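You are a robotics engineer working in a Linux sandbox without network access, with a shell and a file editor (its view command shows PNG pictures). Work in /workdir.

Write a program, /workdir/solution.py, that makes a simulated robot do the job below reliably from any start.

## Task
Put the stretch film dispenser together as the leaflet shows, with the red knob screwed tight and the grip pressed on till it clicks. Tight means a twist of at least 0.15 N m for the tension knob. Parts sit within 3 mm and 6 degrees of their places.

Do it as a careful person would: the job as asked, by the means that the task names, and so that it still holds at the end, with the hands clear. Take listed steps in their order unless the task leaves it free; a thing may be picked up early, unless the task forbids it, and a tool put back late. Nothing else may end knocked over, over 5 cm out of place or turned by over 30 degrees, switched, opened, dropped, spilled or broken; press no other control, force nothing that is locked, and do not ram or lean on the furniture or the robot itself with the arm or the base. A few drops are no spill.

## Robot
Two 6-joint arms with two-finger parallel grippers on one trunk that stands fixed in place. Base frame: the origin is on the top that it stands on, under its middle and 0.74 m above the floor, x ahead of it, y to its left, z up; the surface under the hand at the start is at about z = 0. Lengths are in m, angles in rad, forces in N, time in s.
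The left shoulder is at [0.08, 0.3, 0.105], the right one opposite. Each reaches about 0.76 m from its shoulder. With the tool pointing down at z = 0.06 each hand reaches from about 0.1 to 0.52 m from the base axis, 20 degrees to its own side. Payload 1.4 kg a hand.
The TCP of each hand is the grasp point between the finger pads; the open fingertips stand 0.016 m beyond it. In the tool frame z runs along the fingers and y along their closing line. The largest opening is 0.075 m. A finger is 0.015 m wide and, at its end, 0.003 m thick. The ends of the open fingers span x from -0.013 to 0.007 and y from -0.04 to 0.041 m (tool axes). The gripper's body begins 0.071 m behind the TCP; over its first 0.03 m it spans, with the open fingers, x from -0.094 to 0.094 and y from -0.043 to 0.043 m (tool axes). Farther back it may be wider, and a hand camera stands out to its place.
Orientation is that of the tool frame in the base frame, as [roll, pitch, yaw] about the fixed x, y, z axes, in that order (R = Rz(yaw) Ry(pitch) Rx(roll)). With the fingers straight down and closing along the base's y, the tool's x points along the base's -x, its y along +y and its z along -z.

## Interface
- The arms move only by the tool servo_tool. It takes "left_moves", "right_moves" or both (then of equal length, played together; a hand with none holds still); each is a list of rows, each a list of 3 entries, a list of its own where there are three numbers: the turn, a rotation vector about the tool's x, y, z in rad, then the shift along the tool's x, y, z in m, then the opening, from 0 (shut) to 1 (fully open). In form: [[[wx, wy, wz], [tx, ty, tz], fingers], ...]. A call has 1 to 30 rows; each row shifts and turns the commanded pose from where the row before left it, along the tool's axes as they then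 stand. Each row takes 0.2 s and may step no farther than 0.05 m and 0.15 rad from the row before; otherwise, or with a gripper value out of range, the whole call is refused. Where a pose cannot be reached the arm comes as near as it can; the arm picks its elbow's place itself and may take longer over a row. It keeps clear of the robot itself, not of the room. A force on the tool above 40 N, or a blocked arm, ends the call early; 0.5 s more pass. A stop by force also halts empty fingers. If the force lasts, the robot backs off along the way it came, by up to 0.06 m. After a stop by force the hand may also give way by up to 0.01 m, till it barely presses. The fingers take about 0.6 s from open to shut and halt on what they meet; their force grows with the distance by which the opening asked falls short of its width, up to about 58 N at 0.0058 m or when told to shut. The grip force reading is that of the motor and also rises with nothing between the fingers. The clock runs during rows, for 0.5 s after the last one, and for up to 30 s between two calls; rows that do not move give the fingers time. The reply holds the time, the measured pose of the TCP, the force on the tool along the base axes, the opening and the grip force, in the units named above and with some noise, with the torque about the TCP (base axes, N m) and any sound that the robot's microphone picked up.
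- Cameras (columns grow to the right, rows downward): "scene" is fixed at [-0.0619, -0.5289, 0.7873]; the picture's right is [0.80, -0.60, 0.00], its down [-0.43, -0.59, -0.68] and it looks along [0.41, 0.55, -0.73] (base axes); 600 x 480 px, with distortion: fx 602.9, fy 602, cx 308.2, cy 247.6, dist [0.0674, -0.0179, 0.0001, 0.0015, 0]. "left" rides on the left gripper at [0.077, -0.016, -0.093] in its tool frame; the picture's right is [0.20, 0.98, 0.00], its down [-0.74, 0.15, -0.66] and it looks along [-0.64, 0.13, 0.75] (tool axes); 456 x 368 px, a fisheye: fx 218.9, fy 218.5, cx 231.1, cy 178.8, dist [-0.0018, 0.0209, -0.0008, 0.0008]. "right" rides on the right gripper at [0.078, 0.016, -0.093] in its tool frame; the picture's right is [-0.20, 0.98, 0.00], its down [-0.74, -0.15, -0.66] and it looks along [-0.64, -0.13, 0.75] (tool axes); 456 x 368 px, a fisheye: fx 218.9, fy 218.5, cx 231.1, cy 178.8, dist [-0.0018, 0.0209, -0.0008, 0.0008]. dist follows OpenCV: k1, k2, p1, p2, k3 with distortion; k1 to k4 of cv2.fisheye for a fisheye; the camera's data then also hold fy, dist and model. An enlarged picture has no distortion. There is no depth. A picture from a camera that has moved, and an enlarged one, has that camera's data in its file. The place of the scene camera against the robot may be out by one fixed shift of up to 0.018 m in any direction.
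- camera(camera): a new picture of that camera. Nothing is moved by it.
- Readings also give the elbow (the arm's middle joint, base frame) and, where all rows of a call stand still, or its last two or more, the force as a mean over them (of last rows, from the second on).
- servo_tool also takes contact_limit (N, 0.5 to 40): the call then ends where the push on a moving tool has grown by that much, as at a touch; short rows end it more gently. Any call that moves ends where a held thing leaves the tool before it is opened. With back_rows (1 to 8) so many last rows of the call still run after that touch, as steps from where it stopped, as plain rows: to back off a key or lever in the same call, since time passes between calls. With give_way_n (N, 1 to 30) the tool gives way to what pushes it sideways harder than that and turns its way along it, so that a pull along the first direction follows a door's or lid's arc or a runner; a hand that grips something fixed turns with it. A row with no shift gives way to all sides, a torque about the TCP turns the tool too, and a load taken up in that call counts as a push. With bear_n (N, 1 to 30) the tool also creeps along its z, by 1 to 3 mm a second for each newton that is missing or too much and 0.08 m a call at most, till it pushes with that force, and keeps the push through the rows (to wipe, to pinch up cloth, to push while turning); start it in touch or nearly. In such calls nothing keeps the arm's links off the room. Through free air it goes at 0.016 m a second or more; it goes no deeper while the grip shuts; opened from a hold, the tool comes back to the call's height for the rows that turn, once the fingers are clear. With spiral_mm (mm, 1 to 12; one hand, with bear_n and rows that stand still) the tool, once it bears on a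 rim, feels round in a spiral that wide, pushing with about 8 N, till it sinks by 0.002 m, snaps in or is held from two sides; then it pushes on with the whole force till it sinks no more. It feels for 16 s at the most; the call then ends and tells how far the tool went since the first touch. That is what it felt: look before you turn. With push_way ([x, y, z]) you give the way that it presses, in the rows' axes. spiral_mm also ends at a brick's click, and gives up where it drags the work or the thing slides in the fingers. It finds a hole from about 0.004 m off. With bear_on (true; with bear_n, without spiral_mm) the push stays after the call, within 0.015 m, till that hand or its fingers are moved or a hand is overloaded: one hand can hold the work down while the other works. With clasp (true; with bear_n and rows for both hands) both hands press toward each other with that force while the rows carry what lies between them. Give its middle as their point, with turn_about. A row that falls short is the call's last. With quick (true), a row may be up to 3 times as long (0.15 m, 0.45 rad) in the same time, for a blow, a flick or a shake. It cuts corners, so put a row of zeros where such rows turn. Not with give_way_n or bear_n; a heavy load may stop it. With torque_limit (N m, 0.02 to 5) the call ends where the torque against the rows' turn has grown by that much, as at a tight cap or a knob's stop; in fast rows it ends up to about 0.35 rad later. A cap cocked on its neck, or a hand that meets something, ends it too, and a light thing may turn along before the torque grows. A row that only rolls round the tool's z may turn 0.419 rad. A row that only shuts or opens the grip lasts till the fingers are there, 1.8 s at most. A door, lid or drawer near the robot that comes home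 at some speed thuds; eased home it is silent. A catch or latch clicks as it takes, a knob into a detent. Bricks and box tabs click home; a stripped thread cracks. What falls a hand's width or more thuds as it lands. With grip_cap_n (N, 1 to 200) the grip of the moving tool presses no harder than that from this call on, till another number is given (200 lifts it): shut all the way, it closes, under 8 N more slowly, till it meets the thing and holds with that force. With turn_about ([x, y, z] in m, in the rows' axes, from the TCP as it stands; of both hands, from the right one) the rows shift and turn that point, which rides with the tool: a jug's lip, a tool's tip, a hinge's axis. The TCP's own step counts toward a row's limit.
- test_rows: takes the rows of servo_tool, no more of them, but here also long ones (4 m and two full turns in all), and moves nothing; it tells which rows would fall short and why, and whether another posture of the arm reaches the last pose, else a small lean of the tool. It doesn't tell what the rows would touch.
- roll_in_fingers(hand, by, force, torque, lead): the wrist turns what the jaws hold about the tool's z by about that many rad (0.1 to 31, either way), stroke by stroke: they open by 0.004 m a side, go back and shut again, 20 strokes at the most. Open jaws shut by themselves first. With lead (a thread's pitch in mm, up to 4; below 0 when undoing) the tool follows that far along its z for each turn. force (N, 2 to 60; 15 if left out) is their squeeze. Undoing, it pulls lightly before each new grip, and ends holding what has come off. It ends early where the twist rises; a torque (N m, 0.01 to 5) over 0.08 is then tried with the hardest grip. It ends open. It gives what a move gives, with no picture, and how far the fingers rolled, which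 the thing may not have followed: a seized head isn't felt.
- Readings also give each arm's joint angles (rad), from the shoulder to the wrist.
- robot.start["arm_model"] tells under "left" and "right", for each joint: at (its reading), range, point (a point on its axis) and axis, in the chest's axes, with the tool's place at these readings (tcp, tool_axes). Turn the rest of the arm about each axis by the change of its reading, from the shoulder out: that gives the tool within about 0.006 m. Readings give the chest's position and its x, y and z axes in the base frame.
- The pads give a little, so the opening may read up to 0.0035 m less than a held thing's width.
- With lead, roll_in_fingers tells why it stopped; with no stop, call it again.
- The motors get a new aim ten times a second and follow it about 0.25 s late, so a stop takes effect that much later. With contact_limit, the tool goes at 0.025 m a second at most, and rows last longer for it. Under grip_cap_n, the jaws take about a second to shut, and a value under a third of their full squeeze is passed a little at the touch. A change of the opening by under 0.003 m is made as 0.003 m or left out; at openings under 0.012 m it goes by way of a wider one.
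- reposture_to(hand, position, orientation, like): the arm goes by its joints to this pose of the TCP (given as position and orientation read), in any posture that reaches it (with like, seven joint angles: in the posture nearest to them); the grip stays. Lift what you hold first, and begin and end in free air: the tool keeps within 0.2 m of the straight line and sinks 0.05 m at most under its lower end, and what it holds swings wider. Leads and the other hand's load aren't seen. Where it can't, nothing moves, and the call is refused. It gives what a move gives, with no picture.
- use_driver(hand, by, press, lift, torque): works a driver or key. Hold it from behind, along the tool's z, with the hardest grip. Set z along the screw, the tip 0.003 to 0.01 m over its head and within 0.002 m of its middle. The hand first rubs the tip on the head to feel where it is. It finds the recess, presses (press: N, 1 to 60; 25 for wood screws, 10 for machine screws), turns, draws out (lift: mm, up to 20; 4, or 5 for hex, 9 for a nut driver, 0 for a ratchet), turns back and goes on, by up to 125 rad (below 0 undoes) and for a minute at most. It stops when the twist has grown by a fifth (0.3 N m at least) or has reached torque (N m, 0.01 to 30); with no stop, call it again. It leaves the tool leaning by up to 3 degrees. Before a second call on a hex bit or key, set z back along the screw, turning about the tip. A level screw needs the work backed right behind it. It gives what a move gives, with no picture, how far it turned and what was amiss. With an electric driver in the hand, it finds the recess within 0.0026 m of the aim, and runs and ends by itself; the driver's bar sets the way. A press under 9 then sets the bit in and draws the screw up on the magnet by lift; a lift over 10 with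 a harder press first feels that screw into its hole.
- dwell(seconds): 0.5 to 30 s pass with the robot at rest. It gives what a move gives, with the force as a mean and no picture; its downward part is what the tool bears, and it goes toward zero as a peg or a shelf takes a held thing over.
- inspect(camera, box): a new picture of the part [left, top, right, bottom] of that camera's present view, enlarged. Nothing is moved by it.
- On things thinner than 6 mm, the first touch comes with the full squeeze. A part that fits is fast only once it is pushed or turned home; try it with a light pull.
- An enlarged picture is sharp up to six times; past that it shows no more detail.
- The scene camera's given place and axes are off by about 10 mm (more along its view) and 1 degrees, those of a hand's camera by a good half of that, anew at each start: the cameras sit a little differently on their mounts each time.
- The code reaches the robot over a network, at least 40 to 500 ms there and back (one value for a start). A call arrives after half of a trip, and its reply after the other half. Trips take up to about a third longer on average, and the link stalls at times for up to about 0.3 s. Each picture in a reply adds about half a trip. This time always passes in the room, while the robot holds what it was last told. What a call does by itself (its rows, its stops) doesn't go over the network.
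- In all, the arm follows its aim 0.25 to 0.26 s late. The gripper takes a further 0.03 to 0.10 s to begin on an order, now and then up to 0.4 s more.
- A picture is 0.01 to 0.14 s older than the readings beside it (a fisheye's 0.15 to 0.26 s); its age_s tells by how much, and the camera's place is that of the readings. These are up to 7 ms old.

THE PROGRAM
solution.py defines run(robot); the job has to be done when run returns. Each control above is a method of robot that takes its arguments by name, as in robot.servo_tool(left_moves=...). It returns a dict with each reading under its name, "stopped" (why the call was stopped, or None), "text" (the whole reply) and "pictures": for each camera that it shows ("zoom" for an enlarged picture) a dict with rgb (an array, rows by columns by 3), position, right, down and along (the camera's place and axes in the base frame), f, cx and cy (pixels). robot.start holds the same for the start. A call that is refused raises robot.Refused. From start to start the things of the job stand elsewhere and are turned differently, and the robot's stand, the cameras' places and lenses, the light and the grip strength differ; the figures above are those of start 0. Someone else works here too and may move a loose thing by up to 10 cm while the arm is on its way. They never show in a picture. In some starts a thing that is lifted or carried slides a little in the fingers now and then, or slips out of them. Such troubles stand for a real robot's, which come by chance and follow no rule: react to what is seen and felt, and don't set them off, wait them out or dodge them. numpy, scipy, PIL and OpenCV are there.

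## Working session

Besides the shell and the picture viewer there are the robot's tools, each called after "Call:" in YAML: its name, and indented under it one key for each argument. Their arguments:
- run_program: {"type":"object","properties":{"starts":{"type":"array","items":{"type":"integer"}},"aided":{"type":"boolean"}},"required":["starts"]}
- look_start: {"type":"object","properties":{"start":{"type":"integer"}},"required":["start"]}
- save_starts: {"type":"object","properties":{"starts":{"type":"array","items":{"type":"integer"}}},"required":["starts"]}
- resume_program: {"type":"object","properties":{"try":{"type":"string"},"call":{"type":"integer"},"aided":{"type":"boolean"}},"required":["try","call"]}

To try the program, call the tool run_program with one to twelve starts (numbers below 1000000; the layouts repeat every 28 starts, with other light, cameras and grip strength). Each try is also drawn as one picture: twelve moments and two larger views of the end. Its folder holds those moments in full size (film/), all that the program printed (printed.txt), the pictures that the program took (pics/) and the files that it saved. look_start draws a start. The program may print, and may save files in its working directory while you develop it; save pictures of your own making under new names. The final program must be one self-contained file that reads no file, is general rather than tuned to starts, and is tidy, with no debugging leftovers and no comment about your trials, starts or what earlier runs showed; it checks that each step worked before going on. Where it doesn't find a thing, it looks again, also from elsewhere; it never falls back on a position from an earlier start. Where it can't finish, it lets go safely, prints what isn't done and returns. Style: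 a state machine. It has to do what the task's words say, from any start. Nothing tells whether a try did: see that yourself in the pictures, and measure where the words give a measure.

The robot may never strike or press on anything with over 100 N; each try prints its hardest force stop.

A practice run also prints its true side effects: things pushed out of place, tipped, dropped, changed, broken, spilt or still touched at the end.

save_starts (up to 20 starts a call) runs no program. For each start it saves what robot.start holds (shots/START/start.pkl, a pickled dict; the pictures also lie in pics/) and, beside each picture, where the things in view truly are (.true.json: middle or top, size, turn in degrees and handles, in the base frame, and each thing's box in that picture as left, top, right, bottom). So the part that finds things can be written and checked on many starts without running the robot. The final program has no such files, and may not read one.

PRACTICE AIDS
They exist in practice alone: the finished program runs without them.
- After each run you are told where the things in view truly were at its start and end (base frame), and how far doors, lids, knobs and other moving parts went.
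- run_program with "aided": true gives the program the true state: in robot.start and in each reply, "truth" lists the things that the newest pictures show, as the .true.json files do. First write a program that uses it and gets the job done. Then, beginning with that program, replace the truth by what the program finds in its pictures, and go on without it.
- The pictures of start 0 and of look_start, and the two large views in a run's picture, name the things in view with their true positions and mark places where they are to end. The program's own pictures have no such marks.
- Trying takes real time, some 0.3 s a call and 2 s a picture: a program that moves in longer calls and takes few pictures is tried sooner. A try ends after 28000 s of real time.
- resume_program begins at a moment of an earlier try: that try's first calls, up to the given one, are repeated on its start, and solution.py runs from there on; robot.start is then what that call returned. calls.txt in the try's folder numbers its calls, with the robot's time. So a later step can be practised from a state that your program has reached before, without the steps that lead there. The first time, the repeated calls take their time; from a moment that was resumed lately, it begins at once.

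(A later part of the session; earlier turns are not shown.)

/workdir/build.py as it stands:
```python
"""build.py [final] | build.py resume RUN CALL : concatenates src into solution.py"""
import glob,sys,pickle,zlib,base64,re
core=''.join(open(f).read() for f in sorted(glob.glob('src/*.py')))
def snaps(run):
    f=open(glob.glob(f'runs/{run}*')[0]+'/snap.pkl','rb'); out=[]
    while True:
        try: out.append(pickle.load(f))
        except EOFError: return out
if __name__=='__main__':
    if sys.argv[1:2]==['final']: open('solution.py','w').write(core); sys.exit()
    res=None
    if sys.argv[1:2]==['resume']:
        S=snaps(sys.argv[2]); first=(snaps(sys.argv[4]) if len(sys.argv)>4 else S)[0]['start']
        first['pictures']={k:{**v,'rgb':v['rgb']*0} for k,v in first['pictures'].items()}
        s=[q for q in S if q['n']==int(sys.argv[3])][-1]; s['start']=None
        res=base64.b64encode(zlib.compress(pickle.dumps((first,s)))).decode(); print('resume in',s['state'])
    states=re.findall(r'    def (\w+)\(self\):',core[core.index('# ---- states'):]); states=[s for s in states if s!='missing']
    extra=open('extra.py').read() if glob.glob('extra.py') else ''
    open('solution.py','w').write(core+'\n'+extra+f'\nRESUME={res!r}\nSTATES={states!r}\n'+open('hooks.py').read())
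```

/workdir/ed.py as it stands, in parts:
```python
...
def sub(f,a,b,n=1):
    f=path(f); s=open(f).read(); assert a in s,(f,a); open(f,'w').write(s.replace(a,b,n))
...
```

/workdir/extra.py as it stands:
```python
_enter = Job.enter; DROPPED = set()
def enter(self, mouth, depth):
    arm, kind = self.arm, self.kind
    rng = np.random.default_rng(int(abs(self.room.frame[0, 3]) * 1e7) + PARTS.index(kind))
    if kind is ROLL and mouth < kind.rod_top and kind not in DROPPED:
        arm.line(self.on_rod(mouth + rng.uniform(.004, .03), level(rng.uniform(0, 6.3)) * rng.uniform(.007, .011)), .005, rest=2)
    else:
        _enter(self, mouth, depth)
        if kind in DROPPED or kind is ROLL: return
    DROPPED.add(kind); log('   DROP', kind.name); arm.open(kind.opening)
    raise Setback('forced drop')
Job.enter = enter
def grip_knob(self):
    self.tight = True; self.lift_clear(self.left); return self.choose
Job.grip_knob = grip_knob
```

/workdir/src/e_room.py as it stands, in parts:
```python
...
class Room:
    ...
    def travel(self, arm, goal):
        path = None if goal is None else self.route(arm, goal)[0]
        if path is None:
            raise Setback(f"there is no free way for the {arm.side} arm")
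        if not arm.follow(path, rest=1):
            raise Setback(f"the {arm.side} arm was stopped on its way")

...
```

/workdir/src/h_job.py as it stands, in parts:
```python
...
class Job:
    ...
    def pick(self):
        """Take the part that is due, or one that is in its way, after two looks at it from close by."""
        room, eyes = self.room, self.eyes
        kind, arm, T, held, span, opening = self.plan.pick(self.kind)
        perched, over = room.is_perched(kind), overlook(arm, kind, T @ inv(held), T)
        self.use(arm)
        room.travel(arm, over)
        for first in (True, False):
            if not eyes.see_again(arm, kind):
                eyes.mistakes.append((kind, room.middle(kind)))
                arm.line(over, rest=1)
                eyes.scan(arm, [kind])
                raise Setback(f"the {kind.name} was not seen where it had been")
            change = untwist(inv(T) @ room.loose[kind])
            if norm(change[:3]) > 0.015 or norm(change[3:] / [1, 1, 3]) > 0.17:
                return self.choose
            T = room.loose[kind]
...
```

```bash
cd /workdir && ls runs | tail -5; grep -E "^==|see_loose" runs/025_start57/log.txt | sed -n 18,30p | cut -c1-170 | head -14
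cat ed.py; python3 - <<'E'
from ed import *
sub('h_job', """        room.travel(arm, over)
        for first in (True, False):""", """        room.travel(arm, over)
        room.loose[kind] = T
        for first in (True, False):""")
sub('f_sight', """    thorough also allows for fallen parts; mistakes lists the parts that turned out not to be there, with their places.\"\"\"""", """    thorough also allows for fallen parts; mistakes lists the parts that were not where they seemed, with the places.\"\"\"""")
E
python3 lint.py; python3 build.py
```

```text
024_start64
025_start57
025_start58
025_start61
025_start64
058_see_loose ok 0.97 n140 left orange core plug [ 463.9 -219.8   13.5] shift [-10.7  12.9   1.5] lean 0 h 89 err [4.9 7.3 1. ] ttilt 0
059_see_loose NO 0.12 n13 left rubber grip [271.5 406.4  31.5] shift [16.9 27.8  1. ] lean 91 h 53 err [-140.5  943.5   13.1] ttilt 91
060_see_loose NO 0.39 n79 left rubber grip [ 156.8 -578.    29.8] shift [-78.9  86.8  -0.7] lean 92 h -47 err [-250.7 -125.2   11.2] ttilt 91
061_see_loose NO 0.44 n33 left rubber grip [  52.1 -182.4   34. ] shift [-7.5 17.6  3.5] lean 92 h -92 err [-395.   255.7   15.5] ttilt 91
062_see_loose NO 0.50 n89 left rubber grip [ 514.6 -469.6   27.6] shift [89.3 60.8 -2.9] lean 92 h 178 err [14.7 25.2  9. ] ttilt 91
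066_see_loose ok 0.92 n177 right rubber grip [ 510.1 -492.2   12. ] shift [ 18.1 -17.5 -18.5] lean 91 h -180 err [10.2  0.7 -6.2] ttilt 91
== choose brake disc right call 66 cpu 18
== pick brake disc right call 66 cpu 18
068_see_loose ok 0.95 n163 left brake disc [439.  219.7  10.6] shift [-0.2 -0.3  2.1] lean 0 h -130 err [-9.  12.6 -1.9] ttilt 0
== choose brake disc left call 68 cpu 19
== pick brake disc left call 68 cpu 19
070_see_loose ok 0.98 n164 left brake disc [439.4 220.4  11.2] shift [0.4 0.7 0.7] lean 0 h 173 err [-8.6 13.4 -1.3] ttilt 0
== choose brake disc left call 70 cpu 21
import glob
def path(f):
    if f.startswith(('src','hooks','extra')): return f if f.endswith('.py') else f+'.py'
    return glob.glob('src/'+f+'*')[0]
def sub(f,a,b,n=1):
    f=path(f); s=open(f).read(); assert a in s,(f,a); open(f,'w').write(s.replace(a,b,n))
def between(f,a,b,new):
    f=path(f); s=open(f).read(); i=s.index(a); j=s.index(b,i+1) if b else len(s); open(f,'w').write(s[:i]+new+s[j:])
1906 lines
```

Call:
run_program:
  starts: [57,58]
  aided: true

```text
start 57: the program ran to its end; ended at 847 s after 433 calls; force stops 0; side effects: none; picture: runs/026_start57/film.png
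truly, at the start (base frame, m): brake disc middle [0.448, 0.207, 0.017], turned -178.0 degrees; black core plug middle [0.381, 0.43, 0.026], turned -124.0 degrees; stretch film roll middle [0.425, 0.32, 0.062], turned 7.0 degrees; orange core plug middle [0.459, -0.227, 0.027], turned 0.0 degrees; thrust collar middle [0.461, -0.022, 0.017], turned -99.0 degrees; tension knob middle [0.295, -0.28, 0.025], turned 61.0 degrees; rubber grip middle [0.445, -0.493, 0.017], turned -94.0 degrees; orange t-shirt middle [0.602, -0.355, 0.04], its own corners (two of the hem, then the upper outer ends) [[0.558, -0.361, 0.006], [0.603, -0.363, 0.005], [0.657, -0.433, 0.005], [0.589, -0.245, 0.005]], the middle of its top edge [0.649, -0.34, 0.006], 19% lying open; white clothes tub middle [0.604, -0.348, 0.038], turned -90.0 degrees; grey work board middle [0.325, 0.05, 0.009], turned -90.0 degrees; bundle of card pads middle [0.606, 0.57, 0.014], turned -87.0 degrees; dispenser frame middle [0.325, 0.115, 0.09], turned -180.0 degrees; leaflet middle [0.599, 0.08, 0.133], turned -90.0 degrees
truly, at the end (base frame, m): brake disc middle [0.367, 0.115, 0.024], turned 162.0 degrees; black core plug middle [0.367, 0.114, 0.042], turned -179.0 degrees; stretch film roll middle [0.367, 0.115, 0.085], turned -47.0 degrees; orange core plug middle [0.367, 0.115, 0.129], turned 78.0 degrees; thrust collar middle [0.367, 0.115, 0.148], turned -130.0 degrees; tension knob middle [0.367, 0.115, 0.173], turned 148.0 degrees; rubber grip middle [0.269, 0.115, 0.075], turned 137.0 degrees; dispenser frame middle [0.325, 0.115, 0.09], turned -180.0 degrees; orange t-shirt middle [0.602, -0.355, 0.04], its own corners (two of the hem, then the upper outer ends) [[0.558, -0.361, 0.006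], [0.603, -0.363, 0.005], [0.657, -0.433, 0.005], [0.589, -0.245, 0.005]], the middle of its top edge [0.649, -0.34, 0.006], 19% lying open; white clothes tub middle [0.604, -0.348, 0.038], turned -90.0 degrees; grey work board middle [0.325, 0.05, 0.009], turned -90.0 degrees; bundle of card pads middle [0.606, 0.57, 0.014], turned -87.0 degrees
Setback: forced drop
Setback: forced drop
Setback: forced drop
Setback: forced drop
Setback: forced drop
Setback: forced drop
Setback: forced drop
The dispenser is put together.

start 58: the program ran to its end; ended at 690 s after 431 calls; force stops 0; side effects: none; picture: runs/026_start58/film.png
truly, at the start (base frame, m): brake disc middle [0.305, 0.25, 0.017], turned -90.0 degrees; black core plug middle [0.325, 0.35, 0.026], turned -90.0 degrees; stretch film roll middle [0.407, 0.324, 0.062], turned 111.0 degrees; orange core plug middle [0.429, -0.313, 0.027], turned 120.0 degrees; thrust collar middle [0.444, 0.025, 0.017], turned 176.0 degrees; tension knob middle [0.337, -0.356, 0.025], turned -52.0 degrees; rubber grip middle [0.33, -0.197, 0.029], turned -37.0 degrees; dispenser frame middle [0.325, 0.115, 0.09], turned -180.0 degrees; orange t-shirt middle [0.597, -0.347, 0.04], its own corners (two of the hem, then the upper outer ends) [[0.553, -0.354, 0.006], [0.598, -0.355, 0.005], [0.652, -0.425, 0.005], [0.584, -0.237, 0.005]], the middle of its top edge [0.644, -0.332, 0.006], 19% lying open; white clothes tub middle [0.599, -0.34, 0.038], turned -90.0 degrees; grey work board middle [0.325, 0.05, 0.009], turned -90.0 degrees; leaflet middle [0.599, 0.08, 0.133], turned -90.0 degrees; bundle of card pads middle [0.606, 0.57, 0.014], turned -87.0 degrees
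truly, at the end (base frame, m): brake disc middle [0.367, 0.115, 0.024], turned -108.0 degrees; black core plug middle [0.367, 0.115, 0.042], turned -123.0 degrees; stretch film roll middle [0.367, 0.114, 0.085], turned 64.0 degrees; orange core plug middle [0.367, 0.115, 0.129], turned -150.0 degrees; thrust collar middle [0.367, 0.115, 0.148], turned 143.0 degrees; tension knob middle [0.367, 0.115, 0.173], turned 27.0 degrees; rubber grip middle [0.269, 0.115, 0.075], turned -72.0 degrees; dispenser frame middle [0.325, 0.115, 0.09], turned -180.0 degrees; orange t-shirt middle [0.597, -0.347, 0.04], its own corners (two of the hem, then the upper outer ends) [[0.553, -0.354, 0.006], [0.598, -0.355, 0.005], [0.652, -0.425, 0.005], [0.584, -0.237, 0.005]], the middle of its top edge [0.644, -0.332, 0.006], 19% lying open; white clothes tub middle [0.599, -0.34, 0.038], turned -90.0 degrees; grey work board middle [0.325, 0.05, 0.009], turned -90.0 degrees; bundle of card pads middle [0.606, 0.57, 0.014], turned -87.0 degrees
Setback: forced drop
Setback: forced drop
Setback: forced drop
Setback: forced drop
Setback: forced drop
Setback: forced drop
Setback: forced drop
The dispenser is put together.
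```

```bash
cd /workdir && : > extra.py && python3 build.py && mkdir -p v/src_026 && cp src/*.py v/src_026/ && cat sm.py
```

```text
"""summary of runs: sm.py RUN"""
import sys,glob,re
for d in sorted(glob.glob(f'runs/{sys.argv[1]}*'),key=lambda d:int(d.split('start')[1])):
    L=open(d+'/log.txt').read().split('\n'); out=[]; st=''; n=0; strokes=0; tr=[]
    for l in L:
        m=re.match(r'== (\w+) (.*?) ?(left|right)? call (\d+)',l)
        if m:
            st=m[1]; k=m[2].split()[0][:3] if m[2].strip() else ''
            if st=='turn_knob': strokes+=1
            elif st in ('pick','relay','survey','press','recover'): out.append({'pick':k,'relay':'>','survey':'S','press':'P','recover':'R'}[st]+(f'@{m[4]}' if st in('pick','survey') else ''))
        elif l.startswith('!!') and 'put together' not in l: out.append('['+l[3:].replace('Setback: ','')[:60]+']')
        elif 'wiggle foot' in l: out.append('w')
        elif ' retrace<enter' in l: out.append('AGAIN')
        elif 'Traceback' in l: out.append('TRACEBACK')
        elif 'heard' in l: out.append(re.search(r'#\d+',l)[0]+re.search(r'heard: ([^\']*)',l)[1])
        elif ' NO ' in l and st not in ('survey','find_frame','learn_arms'): out.append('no:'+l.split()[0])
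        elif re.match(r' #\d+',l) and re.search(r'stop|reach|blocked|left the',l.split(' w ')[-1]) and 'twist_knob' not in l: out.append('STOP'+l.split()[0])
    print(d[5:],' '.join(out),'| strokes',strokes,L[-2][:30])
```

Call:
run_program:
  starts: [59,60,61,62,63,65,66,69,70]

```text
start 59: the program ran to its end; ended at 889 s after 511 calls; force stops 0; side effects: none; picture: runs/027_start59/film.png
truly, at the start (base frame, m): brake disc middle [0.377, 0.196, 0.017], turned 172.0 degrees; black core plug middle [0.37, 0.416, 0.026], turned 169.0 degrees; stretch film roll middle [0.404, 0.308, 0.062], turned 161.0 degrees; orange core plug middle [0.455, -0.195, 0.027], turned -23.0 degrees; thrust collar middle [0.384, 0.021, 0.017], turned 50.0 degrees; tension knob middle [0.3, -0.23, 0.025], turned 77.0 degrees; rubber grip middle [0.382, -0.256, 0.029], turned 5.0 degrees; dispenser frame middle [0.325, 0.115, 0.09], turned -180.0 degrees; grey work board middle [0.325, 0.05, 0.009], turned -90.0 degrees; orange t-shirt middle [0.597, -0.347, 0.04], its own corners (two of the hem, then the upper outer ends) [[0.553, -0.354, 0.006], [0.598, -0.355, 0.005], [0.652, -0.425, 0.005], [0.584, -0.237, 0.005]], the middle of its top edge [0.644, -0.332, 0.006], 19% lying open; white clothes tub middle [0.599, -0.34, 0.038], turned -90.0 degrees; leaflet middle [0.599, 0.075, 0.133], turned -90.0 degrees; bundle of card pads middle [0.606, 0.57, 0.014], turned -87.0 degrees
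truly, at the end (base frame, m): brake disc middle [0.368, 0.114, 0.024], turned -158.0 degrees; black core plug middle [0.368, 0.115, 0.042], turned 116.0 degrees; stretch film roll middle [0.368, 0.115, 0.085], turned 119.0 degrees; orange core plug middle [0.368, 0.115, 0.129], turned 10.0 degrees; thrust collar middle [0.369, 0.114, 0.148], turned 86.0 degrees; tension knob middle [0.368, 0.114, 0.165], turned 39.0 degrees; rubber grip middle [0.27, 0.116, 0.075], turned -167.0 degrees; dispenser frame middle [0.326, 0.115, 0.09], turned 179.0 degrees; orange t-shirt middle [0.597, -0.347, 0.04], its own corners (two of the hem, then the upper outer ends) [[0.553, -0.354, 0.006], [0.598, -0.355, 0.005], [0.652, -0.425, 0.005], [0.584, -0.237, 0.005]], the middle of its top edge [0.644, -0.332, 0.006], 19% lying open; grey work board middle [0.325, 0.05, 0.009], turned -90.0 degrees; white clothes tub middle [0.599, -0.34, 0.038], turned -90.0 degrees; bundle of card pads middle [0.606, 0.57, 0.014], turned -87.0 degrees
The dispenser is put together.

start 60: the program ran to its end; ended at 934 s after 509 calls; force stops 0; side effects: none; picture: runs/027_start60/film.png
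truly, at the start (base frame, m): brake disc middle [0.405, 0.035, 0.017], turned -71.0 degrees; black core plug middle [0.325, 0.35, 0.026], turned -90.0 degrees; stretch film roll middle [0.443, 0.316, 0.062], turned 26.0 degrees; orange core plug middle [0.449, -0.182, 0.027], turned -132.0 degrees; thrust collar middle [0.339, 0.014, 0.017], turned -127.0 degrees; tension knob middle [0.42, -0.331, 0.025], turned -180.0 degrees; rubber grip middle [0.312, -0.291, 0.029], turned 15.0 degrees; dispenser frame middle [0.325, 0.115, 0.09], turned -180.0 degrees; orange t-shirt middle [0.597, -0.347, 0.04], its own corners (two of the hem, then the upper outer ends) [[0.553, -0.354, 0.006], [0.598, -0.355, 0.005], [0.652, -0.425, 0.005], [0.584, -0.237, 0.005]], the middle of its top edge [0.644, -0.332, 0.006], 19% lying open; white clothes tub middle [0.599, -0.34, 0.038], turned -90.0 degrees; grey work board middle [0.325, 0.05, 0.009], turned -90.0 degrees; leaflet middle [0.599, 0.08, 0.133], turned -90.0 degrees; bundle of card pads middle [0.606, 0.57, 0.014], turned -87.0 degrees
truly, at the end (base frame, m): black core plug middle [0.368, 0.115, 0.042], turned -133.0 degrees; stretch film roll middle [0.368, 0.115, 0.085], turned -4.0 degrees; orange core plug middle [0.368, 0.114, 0.129], turned -108.0 degrees; thrust collar middle [0.368, 0.114, 0.148], turned -130.0 degrees; tension knob middle [0.368, 0.114, 0.165], turned -145.0 degrees; rubber grip middle [0.27, 0.116, 0.075], turned -167.0 degrees; dispenser frame middle [0.326, 0.115, 0.09], turned 179.0 degrees; orange t-shirt middle [0.597, -0.347, 0.04], its own corners (two of the hem, then the upper outer ends) [[0.553, -0.354, 0.006], [0.598, -0.355, 0.005], [0.652, -0.425, 0.005], [0.584,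 -0.237, 0.005]], the middle of its top edge [0.644, -0.332, 0.006], 19% lying open; white clothes tub middle [0.599, -0.34, 0.038], turned -90.0 degrees; grey work board middle [0.325, 0.05, 0.009], turned -90.0 degrees; bundle of card pads middle [0.606, 0.57, 0.014], turned -87.0 degrees
Setback: the orange core plug is not in the hand
The dispenser is put together.

start 61: the program ran to its end; ended at 886 s after 528 calls; force stops 0; side effects: none; picture: runs/027_start61/film.png
truly, at the start (base frame, m): brake disc middle [0.443, -0.049, 0.017], turned -60.0 degrees; black core plug middle [0.369, 0.392, 0.026], turned -171.0 degrees; stretch film roll middle [0.44, 0.288, 0.062], turned 167.0 degrees; orange core plug middle [0.421, -0.285, 0.027], turned -78.0 degrees; thrust collar middle [0.355, 0.018, 0.017], turned -39.0 degrees; tension knob middle [0.453, -0.206, 0.025], turned 154.0 degrees; rubber grip middle [0.3, -0.328, 0.029], turned -45.0 degrees; dispenser frame middle [0.325, 0.115, 0.09], turned -180.0 degrees; orange t-shirt middle [0.597, -0.347, 0.04], its own corners (two of the hem, then the upper outer ends) [[0.553, -0.354, 0.006], [0.598, -0.355, 0.005], [0.652, -0.425, 0.005], [0.584, -0.237, 0.005]], the middle of its top edge [0.644, -0.332, 0.006], 19% lying open; white clothes tub middle [0.599, -0.34, 0.038], turned -90.0 degrees; grey work board middle [0.325, 0.05, 0.009], turned -90.0 degrees; leaflet middle [0.599, 0.08, 0.133], turned -90.0 degrees; bundle of card pads middle [0.606, 0.57, 0.014], turned -87.0 degrees
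truly, at the end (base frame, m): brake disc middle [0.367, 0.115, 0.024], turned -50.0 degrees; black core plug middle [0.367, 0.115, 0.042], turned 133.0 degrees; stretch film roll middle [0.367, 0.115, 0.085], turned 139.0 degrees; orange core plug middle [0.367, 0.115, 0.129], turned -26.0 degrees; thrust collar middle [0.368, 0.115, 0.148], turned -6.0 degrees; tension knob middle [0.367, 0.114, 0.165], turned -145.0 degrees; rubber grip middle [0.269, 0.116, 0.075], turned -159.0 degrees; dispenser frame middle [0.325, 0.115, 0.09], turned 179.0 degrees; orange t-shirt middle [0.597, -0.347, 0.04], its own corners (two of the hem, then the upper outer ends) [[0.553, -0.354, 0.006], [0.598, -0.355, 0.005], [0.652, -0.425, 0.005], [0.584, -0.237, 0.005]], the middle of its top edge [0.644, -0.332, 0.006], 19% lying open; white clothes tub middle [0.599, -0.34, 0.038], turned -90.0 degrees; grey work board middle [0.325, 0.05, 0.009], turned -90.0 degrees; bundle of card pads middle [0.606, 0.57, 0.014], turned -87.0 degrees
The dispenser is put together.

start 62: the program ran to its end; ended at 887 s after 515 calls; force stops 0; side effects: none; picture: runs/027_start62/film.png
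truly, at the start (base frame, m): brake disc middle [0.453, 0.205, 0.017], turned 83.0 degrees; black core plug middle [0.373, 0.425, 0.026], turned -117.0 degrees; stretch film roll middle [0.442, 0.335, 0.062], turned -123.0 degrees; orange core plug middle [0.433, -0.319, 0.027], turned 161.0 degrees; thrust collar middle [0.404, 0.01, 0.017], turned 111.0 degrees; tension knob middle [0.468, -0.15, 0.025], turned -23.0 degrees; rubber grip middle [0.402, -0.161, 0.029], turned 56.0 degrees; dispenser frame middle [0.325, 0.165, 0.09], turned -180.0 degrees; orange t-shirt middle [0.597, -0.297, 0.04], its own corners (two of the hem, then the upper outer ends) [[0.553, -0.304, 0.006], [0.598, -0.305, 0.005], [0.652, -0.375, 0.005], [0.584, -0.187, 0.005]], the middle of its top edge [0.644, -0.282, 0.006], 19% lying open; grey work board middle [0.325, 0.1, 0.009], turned -90.0 degrees; white clothes tub middle [0.599, -0.29, 0.038], turned -90.0 degrees; leaflet middle [0.599, 0.13, 0.133], turned -90.0 degrees
truly, at the end (base frame, m): brake disc middle [0.367, 0.164, 0.024], turned 63.0 degrees; black core plug middle [0.367, 0.164, 0.042], turned -159.0 degrees; stretch film roll middle [0.368, 0.164, 0.085], turned -148.0 degrees; orange core plug middle [0.367, 0.164, 0.129], turned -125.0 degrees; thrust collar middle [0.368, 0.163, 0.148], turned 119.0 degrees; tension knob middle [0.367, 0.164, 0.165], turned -14.0 degrees; rubber grip middle [0.269, 0.166, 0.075], turned -161.0 degrees; dispenser frame middle [0.325, 0.165, 0.09], turned 179.0 degrees; grey work board middle [0.325, 0.1, 0.009], turned -90.0 degrees; orange t-shirt middle [0.597, -0.297, 0.04], its own corners (two of the hem, then the upper outer ends) [[0.553, -0.304, 0.006],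 [0.598, -0.305, 0.005], [0.652, -0.375, 0.005], [0.584, -0.187, 0.005]], the middle of its top edge [0.644, -0.282, 0.006], 19% lying open; white clothes tub middle [0.599, -0.29, 0.038], turned -90.0 degrees; leaflet middle [0.599, 0.13, 0.133], turned -90.0 degrees
Setback: there is too little room round the tension knob
The dispenser is put together.

start 63: the program ran to its end; ended at 1206 s after 653 calls; force stops 0; side effects: none; picture: runs/027_start63/film.png
truly, at the start (base frame, m): brake disc middle [0.305, 0.2, 0.017], turned -90.0 degrees; black core plug middle [0.425, 0.353, 0.026], turned 103.0 degrees; stretch film roll middle [0.402, 0.247, 0.062], turned 158.0 degrees; orange core plug middle [0.381, -0.412, 0.027], turned -98.0 degrees; thrust collar middle [0.456, -0.178, 0.017], turned -113.0 degrees; tension knob middle [0.395, -0.254, 0.025], turned 18.0 degrees; rubber grip middle [0.394, -0.334, 0.029], turned 126.0 degrees; orange t-shirt middle [0.597, -0.397, 0.04], its own corners (two of the hem, then the upper outer ends) [[0.553, -0.404, 0.006], [0.598, -0.405, 0.005], [0.652, -0.475, 0.005], [0.584, -0.287, 0.005]], the middle of its top edge [0.644, -0.382, 0.006], 19% lying open; white clothes tub middle [0.599, -0.39, 0.038], turned -90.0 degrees; dispenser frame middle [0.325, 0.065, 0.09], turned -180.0 degrees; grey work board middle [0.325, 0.0, 0.009], turned -90.0 degrees; bundle of card pads middle [0.606, 0.52, 0.014], turned -87.0 degrees; leaflet middle [0.599, 0.03, 0.133], turned -90.0 degrees
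truly, at the end (base frame, m): brake disc middle [0.368, 0.065, 0.024], turned -95.0 degrees; black core plug middle [0.368, 0.064, 0.042], turned 73.0 degrees; stretch film roll middle [0.368, 0.064, 0.085], turned 136.0 degrees; orange core plug middle [0.368, 0.064, 0.129], turned -28.0 degrees; thrust collar middle [0.368, 0.064, 0.148], turned -61.0 degrees; tension knob middle [0.368, 0.065, 0.165], turned -87.0 degrees; rubber grip middle [0.27, 0.066, 0.075], turned -78.0 degrees; orange t-shirt middle [0.597, -0.397, 0.04], its own corners (two of the hem, then the upper outer ends) [[0.553, -0.404, 0.006], [0.598, -0.405, 0.005], [0.652, -0.475, 0.005], [0.584, -0.287, 0.005]], the middle of its top edge [0.644, -0.382, 0.006], 19% lying open; dispenser frame middle [0.326, 0.065, 0.09], turned 180.0 degrees; white clothes tub middle [0.599, -0.39, 0.038], turned -90.0 degrees; bundle of card pads middle [0.606, 0.52, 0.014], turned -87.0 degrees
The dispenser is put together.

start 65: the program ran to its end; ended at 1129 s after 604 calls; force stops 0; side effects: none; picture: runs/027_start65/film.png
truly, at the start (base frame, m): brake disc middle [0.437, -0.029, 0.017], turned -92.0 degrees; black core plug middle [0.325, 0.35, 0.026], turned -90.0 degrees; stretch film roll middle [0.41, 0.411, 0.062], turned 141.0 degrees; orange core plug middle [0.422, -0.352, 0.027], turned -144.0 degrees; thrust collar middle [0.368, 0.017, 0.017], turned 31.0 degrees; tension knob middle [0.29, -0.259, 0.025], turned 40.0 degrees; rubber grip middle [0.366, -0.208, 0.029], turned 60.0 degrees; dispenser frame middle [0.325, 0.115, 0.09], turned -180.0 degrees; orange t-shirt middle [0.601, -0.354, 0.04], its own corners (two of the hem, then the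 upper outer ends) [[0.557, -0.36, 0.006], [0.602, -0.361, 0.005], [0.656, -0.431, 0.005], [0.587, -0.243, 0.005]], the middle of its top edge [0.647, -0.338, 0.006], 19% lying open; white clothes tub middle [0.602, -0.346, 0.038], turned -90.0 degrees; grey work board middle [0.325, 0.05, 0.009], turned -90.0 degrees; leaflet middle [0.599, 0.08, 0.133], turned -90.0 degrees; bundle of card pads middle [0.606, 0.57, 0.014], turned -87.0 degrees
truly, at the end (base frame, m): black core plug middle [0.368, 0.114, 0.042], turned -133.0 degrees; stretch film roll middle [0.368, 0.114, 0.085], turned 11.0 degrees; orange core plug middle [0.367, 0.114, 0.129], turned -126.0 degrees; thrust collar middle [0.368, 0.113, 0.148], turned 83.0 degrees; tension knob middle [0.367, 0.115, 0.165], turned 98.0 degrees; rubber grip middle [0.269, 0.116, 0.075], turned -173.0 degrees; dispenser frame middle [0.325, 0.115, 0.09], turned 179.0 degrees; orange t-shirt middle [0.601, -0.354, 0.04], its own corners (two of the hem, then the upper outer ends) [[0.557, -0.36, 0.006], [0.602, -0.361, 0.005], [0.656, -0.431, 0.005], [0.587, -0.243, 0.005]], the middle of its top edge [0.647, -0.338, 0.006], 19% lying open; white clothes tub middle [0.602, -0.346, 0.038], turned -90.0 degrees; grey work board middle [0.325, 0.05, 0.009], turned -90.0 degrees; bundle of card pads middle [0.606, 0.57, 0.014], turned -87.0 degrees
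Setback: the black core plug is not in the hand
Setback: the orange core plug is not in the hand
Setback: the thrust collar is not in the hand
Setback: the thrust collar is not in the hand
The dispenser is put together.

start 66: the program ran to its end; ended at 919 s after 513 calls; force stops 0; side effects: none; picture: runs/027_start66/film.png
truly, at the start (base frame, m): brake disc middle [0.433, 0.203, 0.017], turned -75.0 degrees; black core plug middle [0.398, 0.4, 0.026], turned 45.0 degrees; stretch film roll middle [0.419, 0.306, 0.062], turned -90.0 degrees; orange core plug middle [0.303, -0.256, 0.027], turned 7.0 degrees; thrust collar middle [0.431, -0.1, 0.017], turned -117.0 degrees; tension knob middle [0.359, -0.361, 0.025], turned 162.0 degrees; rubber grip middle [0.442, -0.316, 0.029], turned -139.0 degrees; dispenser frame middle [0.325, 0.115, 0.09], turned 180.0 degrees; orange t-shirt middle [0.597, -0.347, 0.04], its own corners (two of the hem, then the upper outer ends) [[0.553, -0.354, 0.006], [0.598, -0.355, 0.005], [0.652, -0.425, 0.005], [0.584, -0.237, 0.005]], the middle of its top edge [0.644, -0.332, 0.006], 19% lying open; white clothes tub middle [0.599, -0.34, 0.038], turned -90.0 degrees; grey work board middle [0.325, 0.05, 0.009], turned -90.0 degrees; leaflet middle [0.599, 0.08, 0.133], turned -90.0 degrees; bundle of card pads middle [0.606, 0.57, 0.014], turned -87.0 degrees
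truly, at the end (base frame, m): brake disc middle [0.367, 0.115, 0.024], turned -124.0 degrees; black core plug middle [0.367, 0.115, 0.042], turned 82.0 degrees; stretch film roll middle [0.367, 0.115, 0.085], turned -117.0 degrees; orange core plug middle [0.367, 0.115, 0.129], turned 79.0 degrees; thrust collar middle [0.366, 0.114, 0.148], turned -101.0 degrees; tension knob middle [0.367, 0.115, 0.165], turned -145.0 degrees; rubber grip middle [0.269, 0.116, 0.075], turned -13.0 degrees; dispenser frame middle [0.325, 0.115, 0.09], turned 179.0 degrees; orange t-shirt middle [0.597, -0.347, 0.04], its own corners (two of the hem, then the upper outer ends) [[0.553, -0.354, 0.006], [0.598, -0.355, 0.005], [0.652, -0.425, 0.005], [0.584, -0.237, 0.005]], the middle of its top edge [0.644, -0.332, 0.006], 19% lying open; white clothes tub middle [0.599, -0.34, 0.038], turned -90.0 degrees; grey work board middle [0.325, 0.05, 0.009], turned -90.0 degrees; bundle of card pads middle [0.606, 0.57, 0.014], turned -87.0 degrees
The dispenser is put together.

start 69: the program ran to its end; ended at 836 s after 483 calls; force stops 0; side effects: none; picture: runs/027_start69/film.png
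truly, at the start (base frame, m): brake disc middle [0.405, 0.096, 0.017], turned 47.0 degrees; black core plug middle [0.325, 0.45, 0.026], turned -90.0 degrees; stretch film roll middle [0.441, 0.404, 0.062], turned -154.0 degrees; orange core plug middle [0.328, -0.149, 0.027], turned 14.0 degrees; thrust collar middle [0.322, 0.011, 0.017], turned -98.0 degrees; tension knob middle [0.416, -0.27, 0.025], turned 0.0 degrees; rubber grip middle [0.397, -0.2, 0.029], turned 11.0 degrees; orange t-shirt middle [0.597, -0.247, 0.04], its own corners (two of the hem, then the upper outer ends) [[0.553, -0.254, 0.006], [0.598, -0.255, 0.005], [0.652, -0.325, 0.005], [0.584, -0.137, 0.005]], the middle of its top edge [0.644, -0.232, 0.006], 19% lying open; white clothes tub middle [0.599, -0.24, 0.038], turned -90.0 degrees; dispenser frame middle [0.325, 0.215, 0.09], turned -180.0 degrees; grey work board middle [0.325, 0.15, 0.009], turned -90.0 degrees; bundle of card pads middle [0.606, 0.67, 0.014], turned -87.0 degrees
truly, at the end (base frame, m): brake disc middle [0.368, 0.215, 0.024], turned 54.0 degrees; black core plug middle [0.368, 0.214, 0.042], turned -126.0 degrees; stretch film roll middle [0.368, 0.214, 0.085], turned 176.0 degrees; orange core plug middle [0.368, 0.214, 0.129], turned 58.0 degrees; thrust collar middle [0.367, 0.214, 0.148], turned -55.0 degrees; tension knob middle [0.367, 0.215, 0.165], turned 60.0 degrees; rubber grip middle [0.269, 0.216, 0.075], turned -164.0 degrees; dispenser frame middle [0.325, 0.215, 0.09], turned 179.0 degrees; grey work board middle [0.325, 0.15, 0.009], turned -90.0 degrees; orange t-shirt middle [0.597, -0.247, 0.04], its own corners (two of the hem, then the upper outer ends) [[0.553, -0.254, 0.006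], [0.598, -0.255, 0.005], [0.652, -0.325, 0.005], [0.584, -0.137, 0.005]], the middle of its top edge [0.644, -0.232, 0.006], 19% lying open; white clothes tub middle [0.599, -0.24, 0.038], turned -90.0 degrees; leaflet middle [0.599, 0.18, 0.133], turned -90.0 degrees
The dispenser is put together.

start 70: the program ran to its end; ended at 992 s after 523 calls; force stops 0; side effects: none; picture: runs/027_start70/film.png
truly, at the start (base frame, m): brake disc middle [0.305, 0.25, 0.017], turned -90.0 degrees; black core plug middle [0.325, 0.35, 0.026], turned -90.0 degrees; stretch film roll middle [0.41, 0.343, 0.062], turned 110.0 degrees; orange core plug middle [0.434, -0.265, 0.027], turned -133.0 degrees; thrust collar middle [0.296, 0.035, 0.017], turned 69.0 degrees; tension knob middle [0.298, -0.326, 0.025], turned -48.0 degrees; rubber grip middle [0.346, -0.252, 0.029], turned 88.0 degrees; dispenser frame middle [0.325, 0.115, 0.09], turned -180.0 degrees; orange t-shirt middle [0.603, -0.335, 0.04], its own corners (two of the hem, then the upper outer ends) [[0.559, -0.342, 0.006], [0.604, -0.342, 0.005], [0.66, -0.411, 0.005], [0.587, -0.225, 0.005]], the middle of its top edge [0.649, -0.318, 0.006], 19% lying open; white clothes tub middle [0.604, -0.327, 0.038], turned -89.0 degrees; grey work board middle [0.325, 0.05, 0.009], turned -90.0 degrees; leaflet middle [0.599, 0.08, 0.133], turned -90.0 degrees; bundle of card pads middle [0.606, 0.57, 0.014], turned -87.0 degrees
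truly, at the end (base frame, m): brake disc middle [0.368, 0.114, 0.024], turned -168.0 degrees; black core plug middle [0.368, 0.115, 0.042], turned -131.0 degrees; stretch film roll middle [0.368, 0.115, 0.085], turned 69.0 degrees; orange core plug middle [0.368, 0.115, 0.129], turned -74.0 degrees; thrust collar middle [0.368, 0.114, 0.148], turned -9.0 degrees; tension knob middle [0.367, 0.114, 0.165], turned -16.0 degrees; rubber grip middle [0.27, 0.116, 0.075], turned -161.0 degrees; dispenser frame middle [0.326, 0.115, 0.09], turned 179.0 degrees; orange t-shirt middle [0.603, -0.335, 0.04], its own corners (two of the hem, then the upper outer ends) [[0.559, -0.342, 0.006], [0.604, -0.342, 0.005], [0.66, -0.411, 0.005], [0.587, -0.225, 0.005]], the middle of its top edge [0.649, -0.318, 0.006], 19% lying open; white clothes tub middle [0.604, -0.327, 0.038], turned -89.0 degrees; grey work board middle [0.325, 0.05, 0.009], turned -90.0 degrees; bundle of card pads middle [0.606, 0.57, 0.014], turned -87.0 degrees
The dispenser is put together.
```

```bash
cd /workdir && python3 sm.py 027 | cut -c1-700
```

```text
027_start59 S@35 bra@59 bla@97 str@137 > str@156 ora@209 > ora@229 thr@265 ten@298 rub@449 rub@452 w P #506snap | strokes 18 END calls 511 cpu 79.108678279
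027_start60 S@39 bra@57 bla@94 str@134 ora@188 > STOP#202 [the orange core plug is not in the hand] R S@202 ora@208 thr@243 ten@277 > ten@297 rub@448 w P #504snap | strokes 18 END calls 509 cpu 75.124487082
027_start61 S@38 bra@63 bla@101 str@138 > str@157 ora@212 > ora@233 thr@269 ten@301 > ten@318 rub@469 w w P #523snap | strokes 18 END calls 528 cpu 84.435877887
027_start62 S@36 bra@61 bla@99 str@137 ora@192 > ora@211 thr@248 ten@282 [there is too little room round the tension knob] R ten@286 > ten@303 rub@455 w P #510snap | strokes 18 END calls 515 cpu 84.800287042
027_start63 S@40 bra@59 bla@96 str@136 ora@189 no:193_see_loose > ora@209 ora@214 thr@247 > thr@267 ten@300 no:304_see_loose > ten@320 rub@566 > rub@589 w w P #648snap | strokes 34 END calls 653 cpu 97.791471409
027_start65 S@38 bra@57 bla@95 #109thud [the black core plug is not in the hand] R S@109 bla@112 str@151 > str@168 > str@187 ora@239 ora@242 > ora@260 STOP#272 [the orange core plug is not in the hand] R S@272 ora@277 thr@312 STOP#321 [the thrust collar is not in the hand] R S@321 thr@326 STOP#336 [the thrust collar is not in the hand] R S@336 thr@341 ten@372 > ten@392 rub@541 w w w w w w P #599snap | strokes 18 END calls 604 cpu 97.883631969
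027_start66 S@35 bra@54 bla@92 str@133 ora@188 > ora@208 thr@244 ten@278 > ten@298 rub@450 no:472_see_frame no:473_see_rod w P #508snap | strokes 18 END calls 513 cpu 79.711156088
027_start69 S@35 bra@56 bla@94 str@134 ora@187 thr@224 ten@256 no:260_see_loose > ten@274 rub@421 w w w w P #478snap | strokes 18 END calls 483 cpu 70.267458876
027_start70 S@39 bra@58 bra@63 bla@104 str@143 ora@198 no:202_see_loose > ora@218 thr@255 ten@289 > ten@309 rub@457 w w P #518snap | strokes 18 END calls 523 cpu 82.71089552
```

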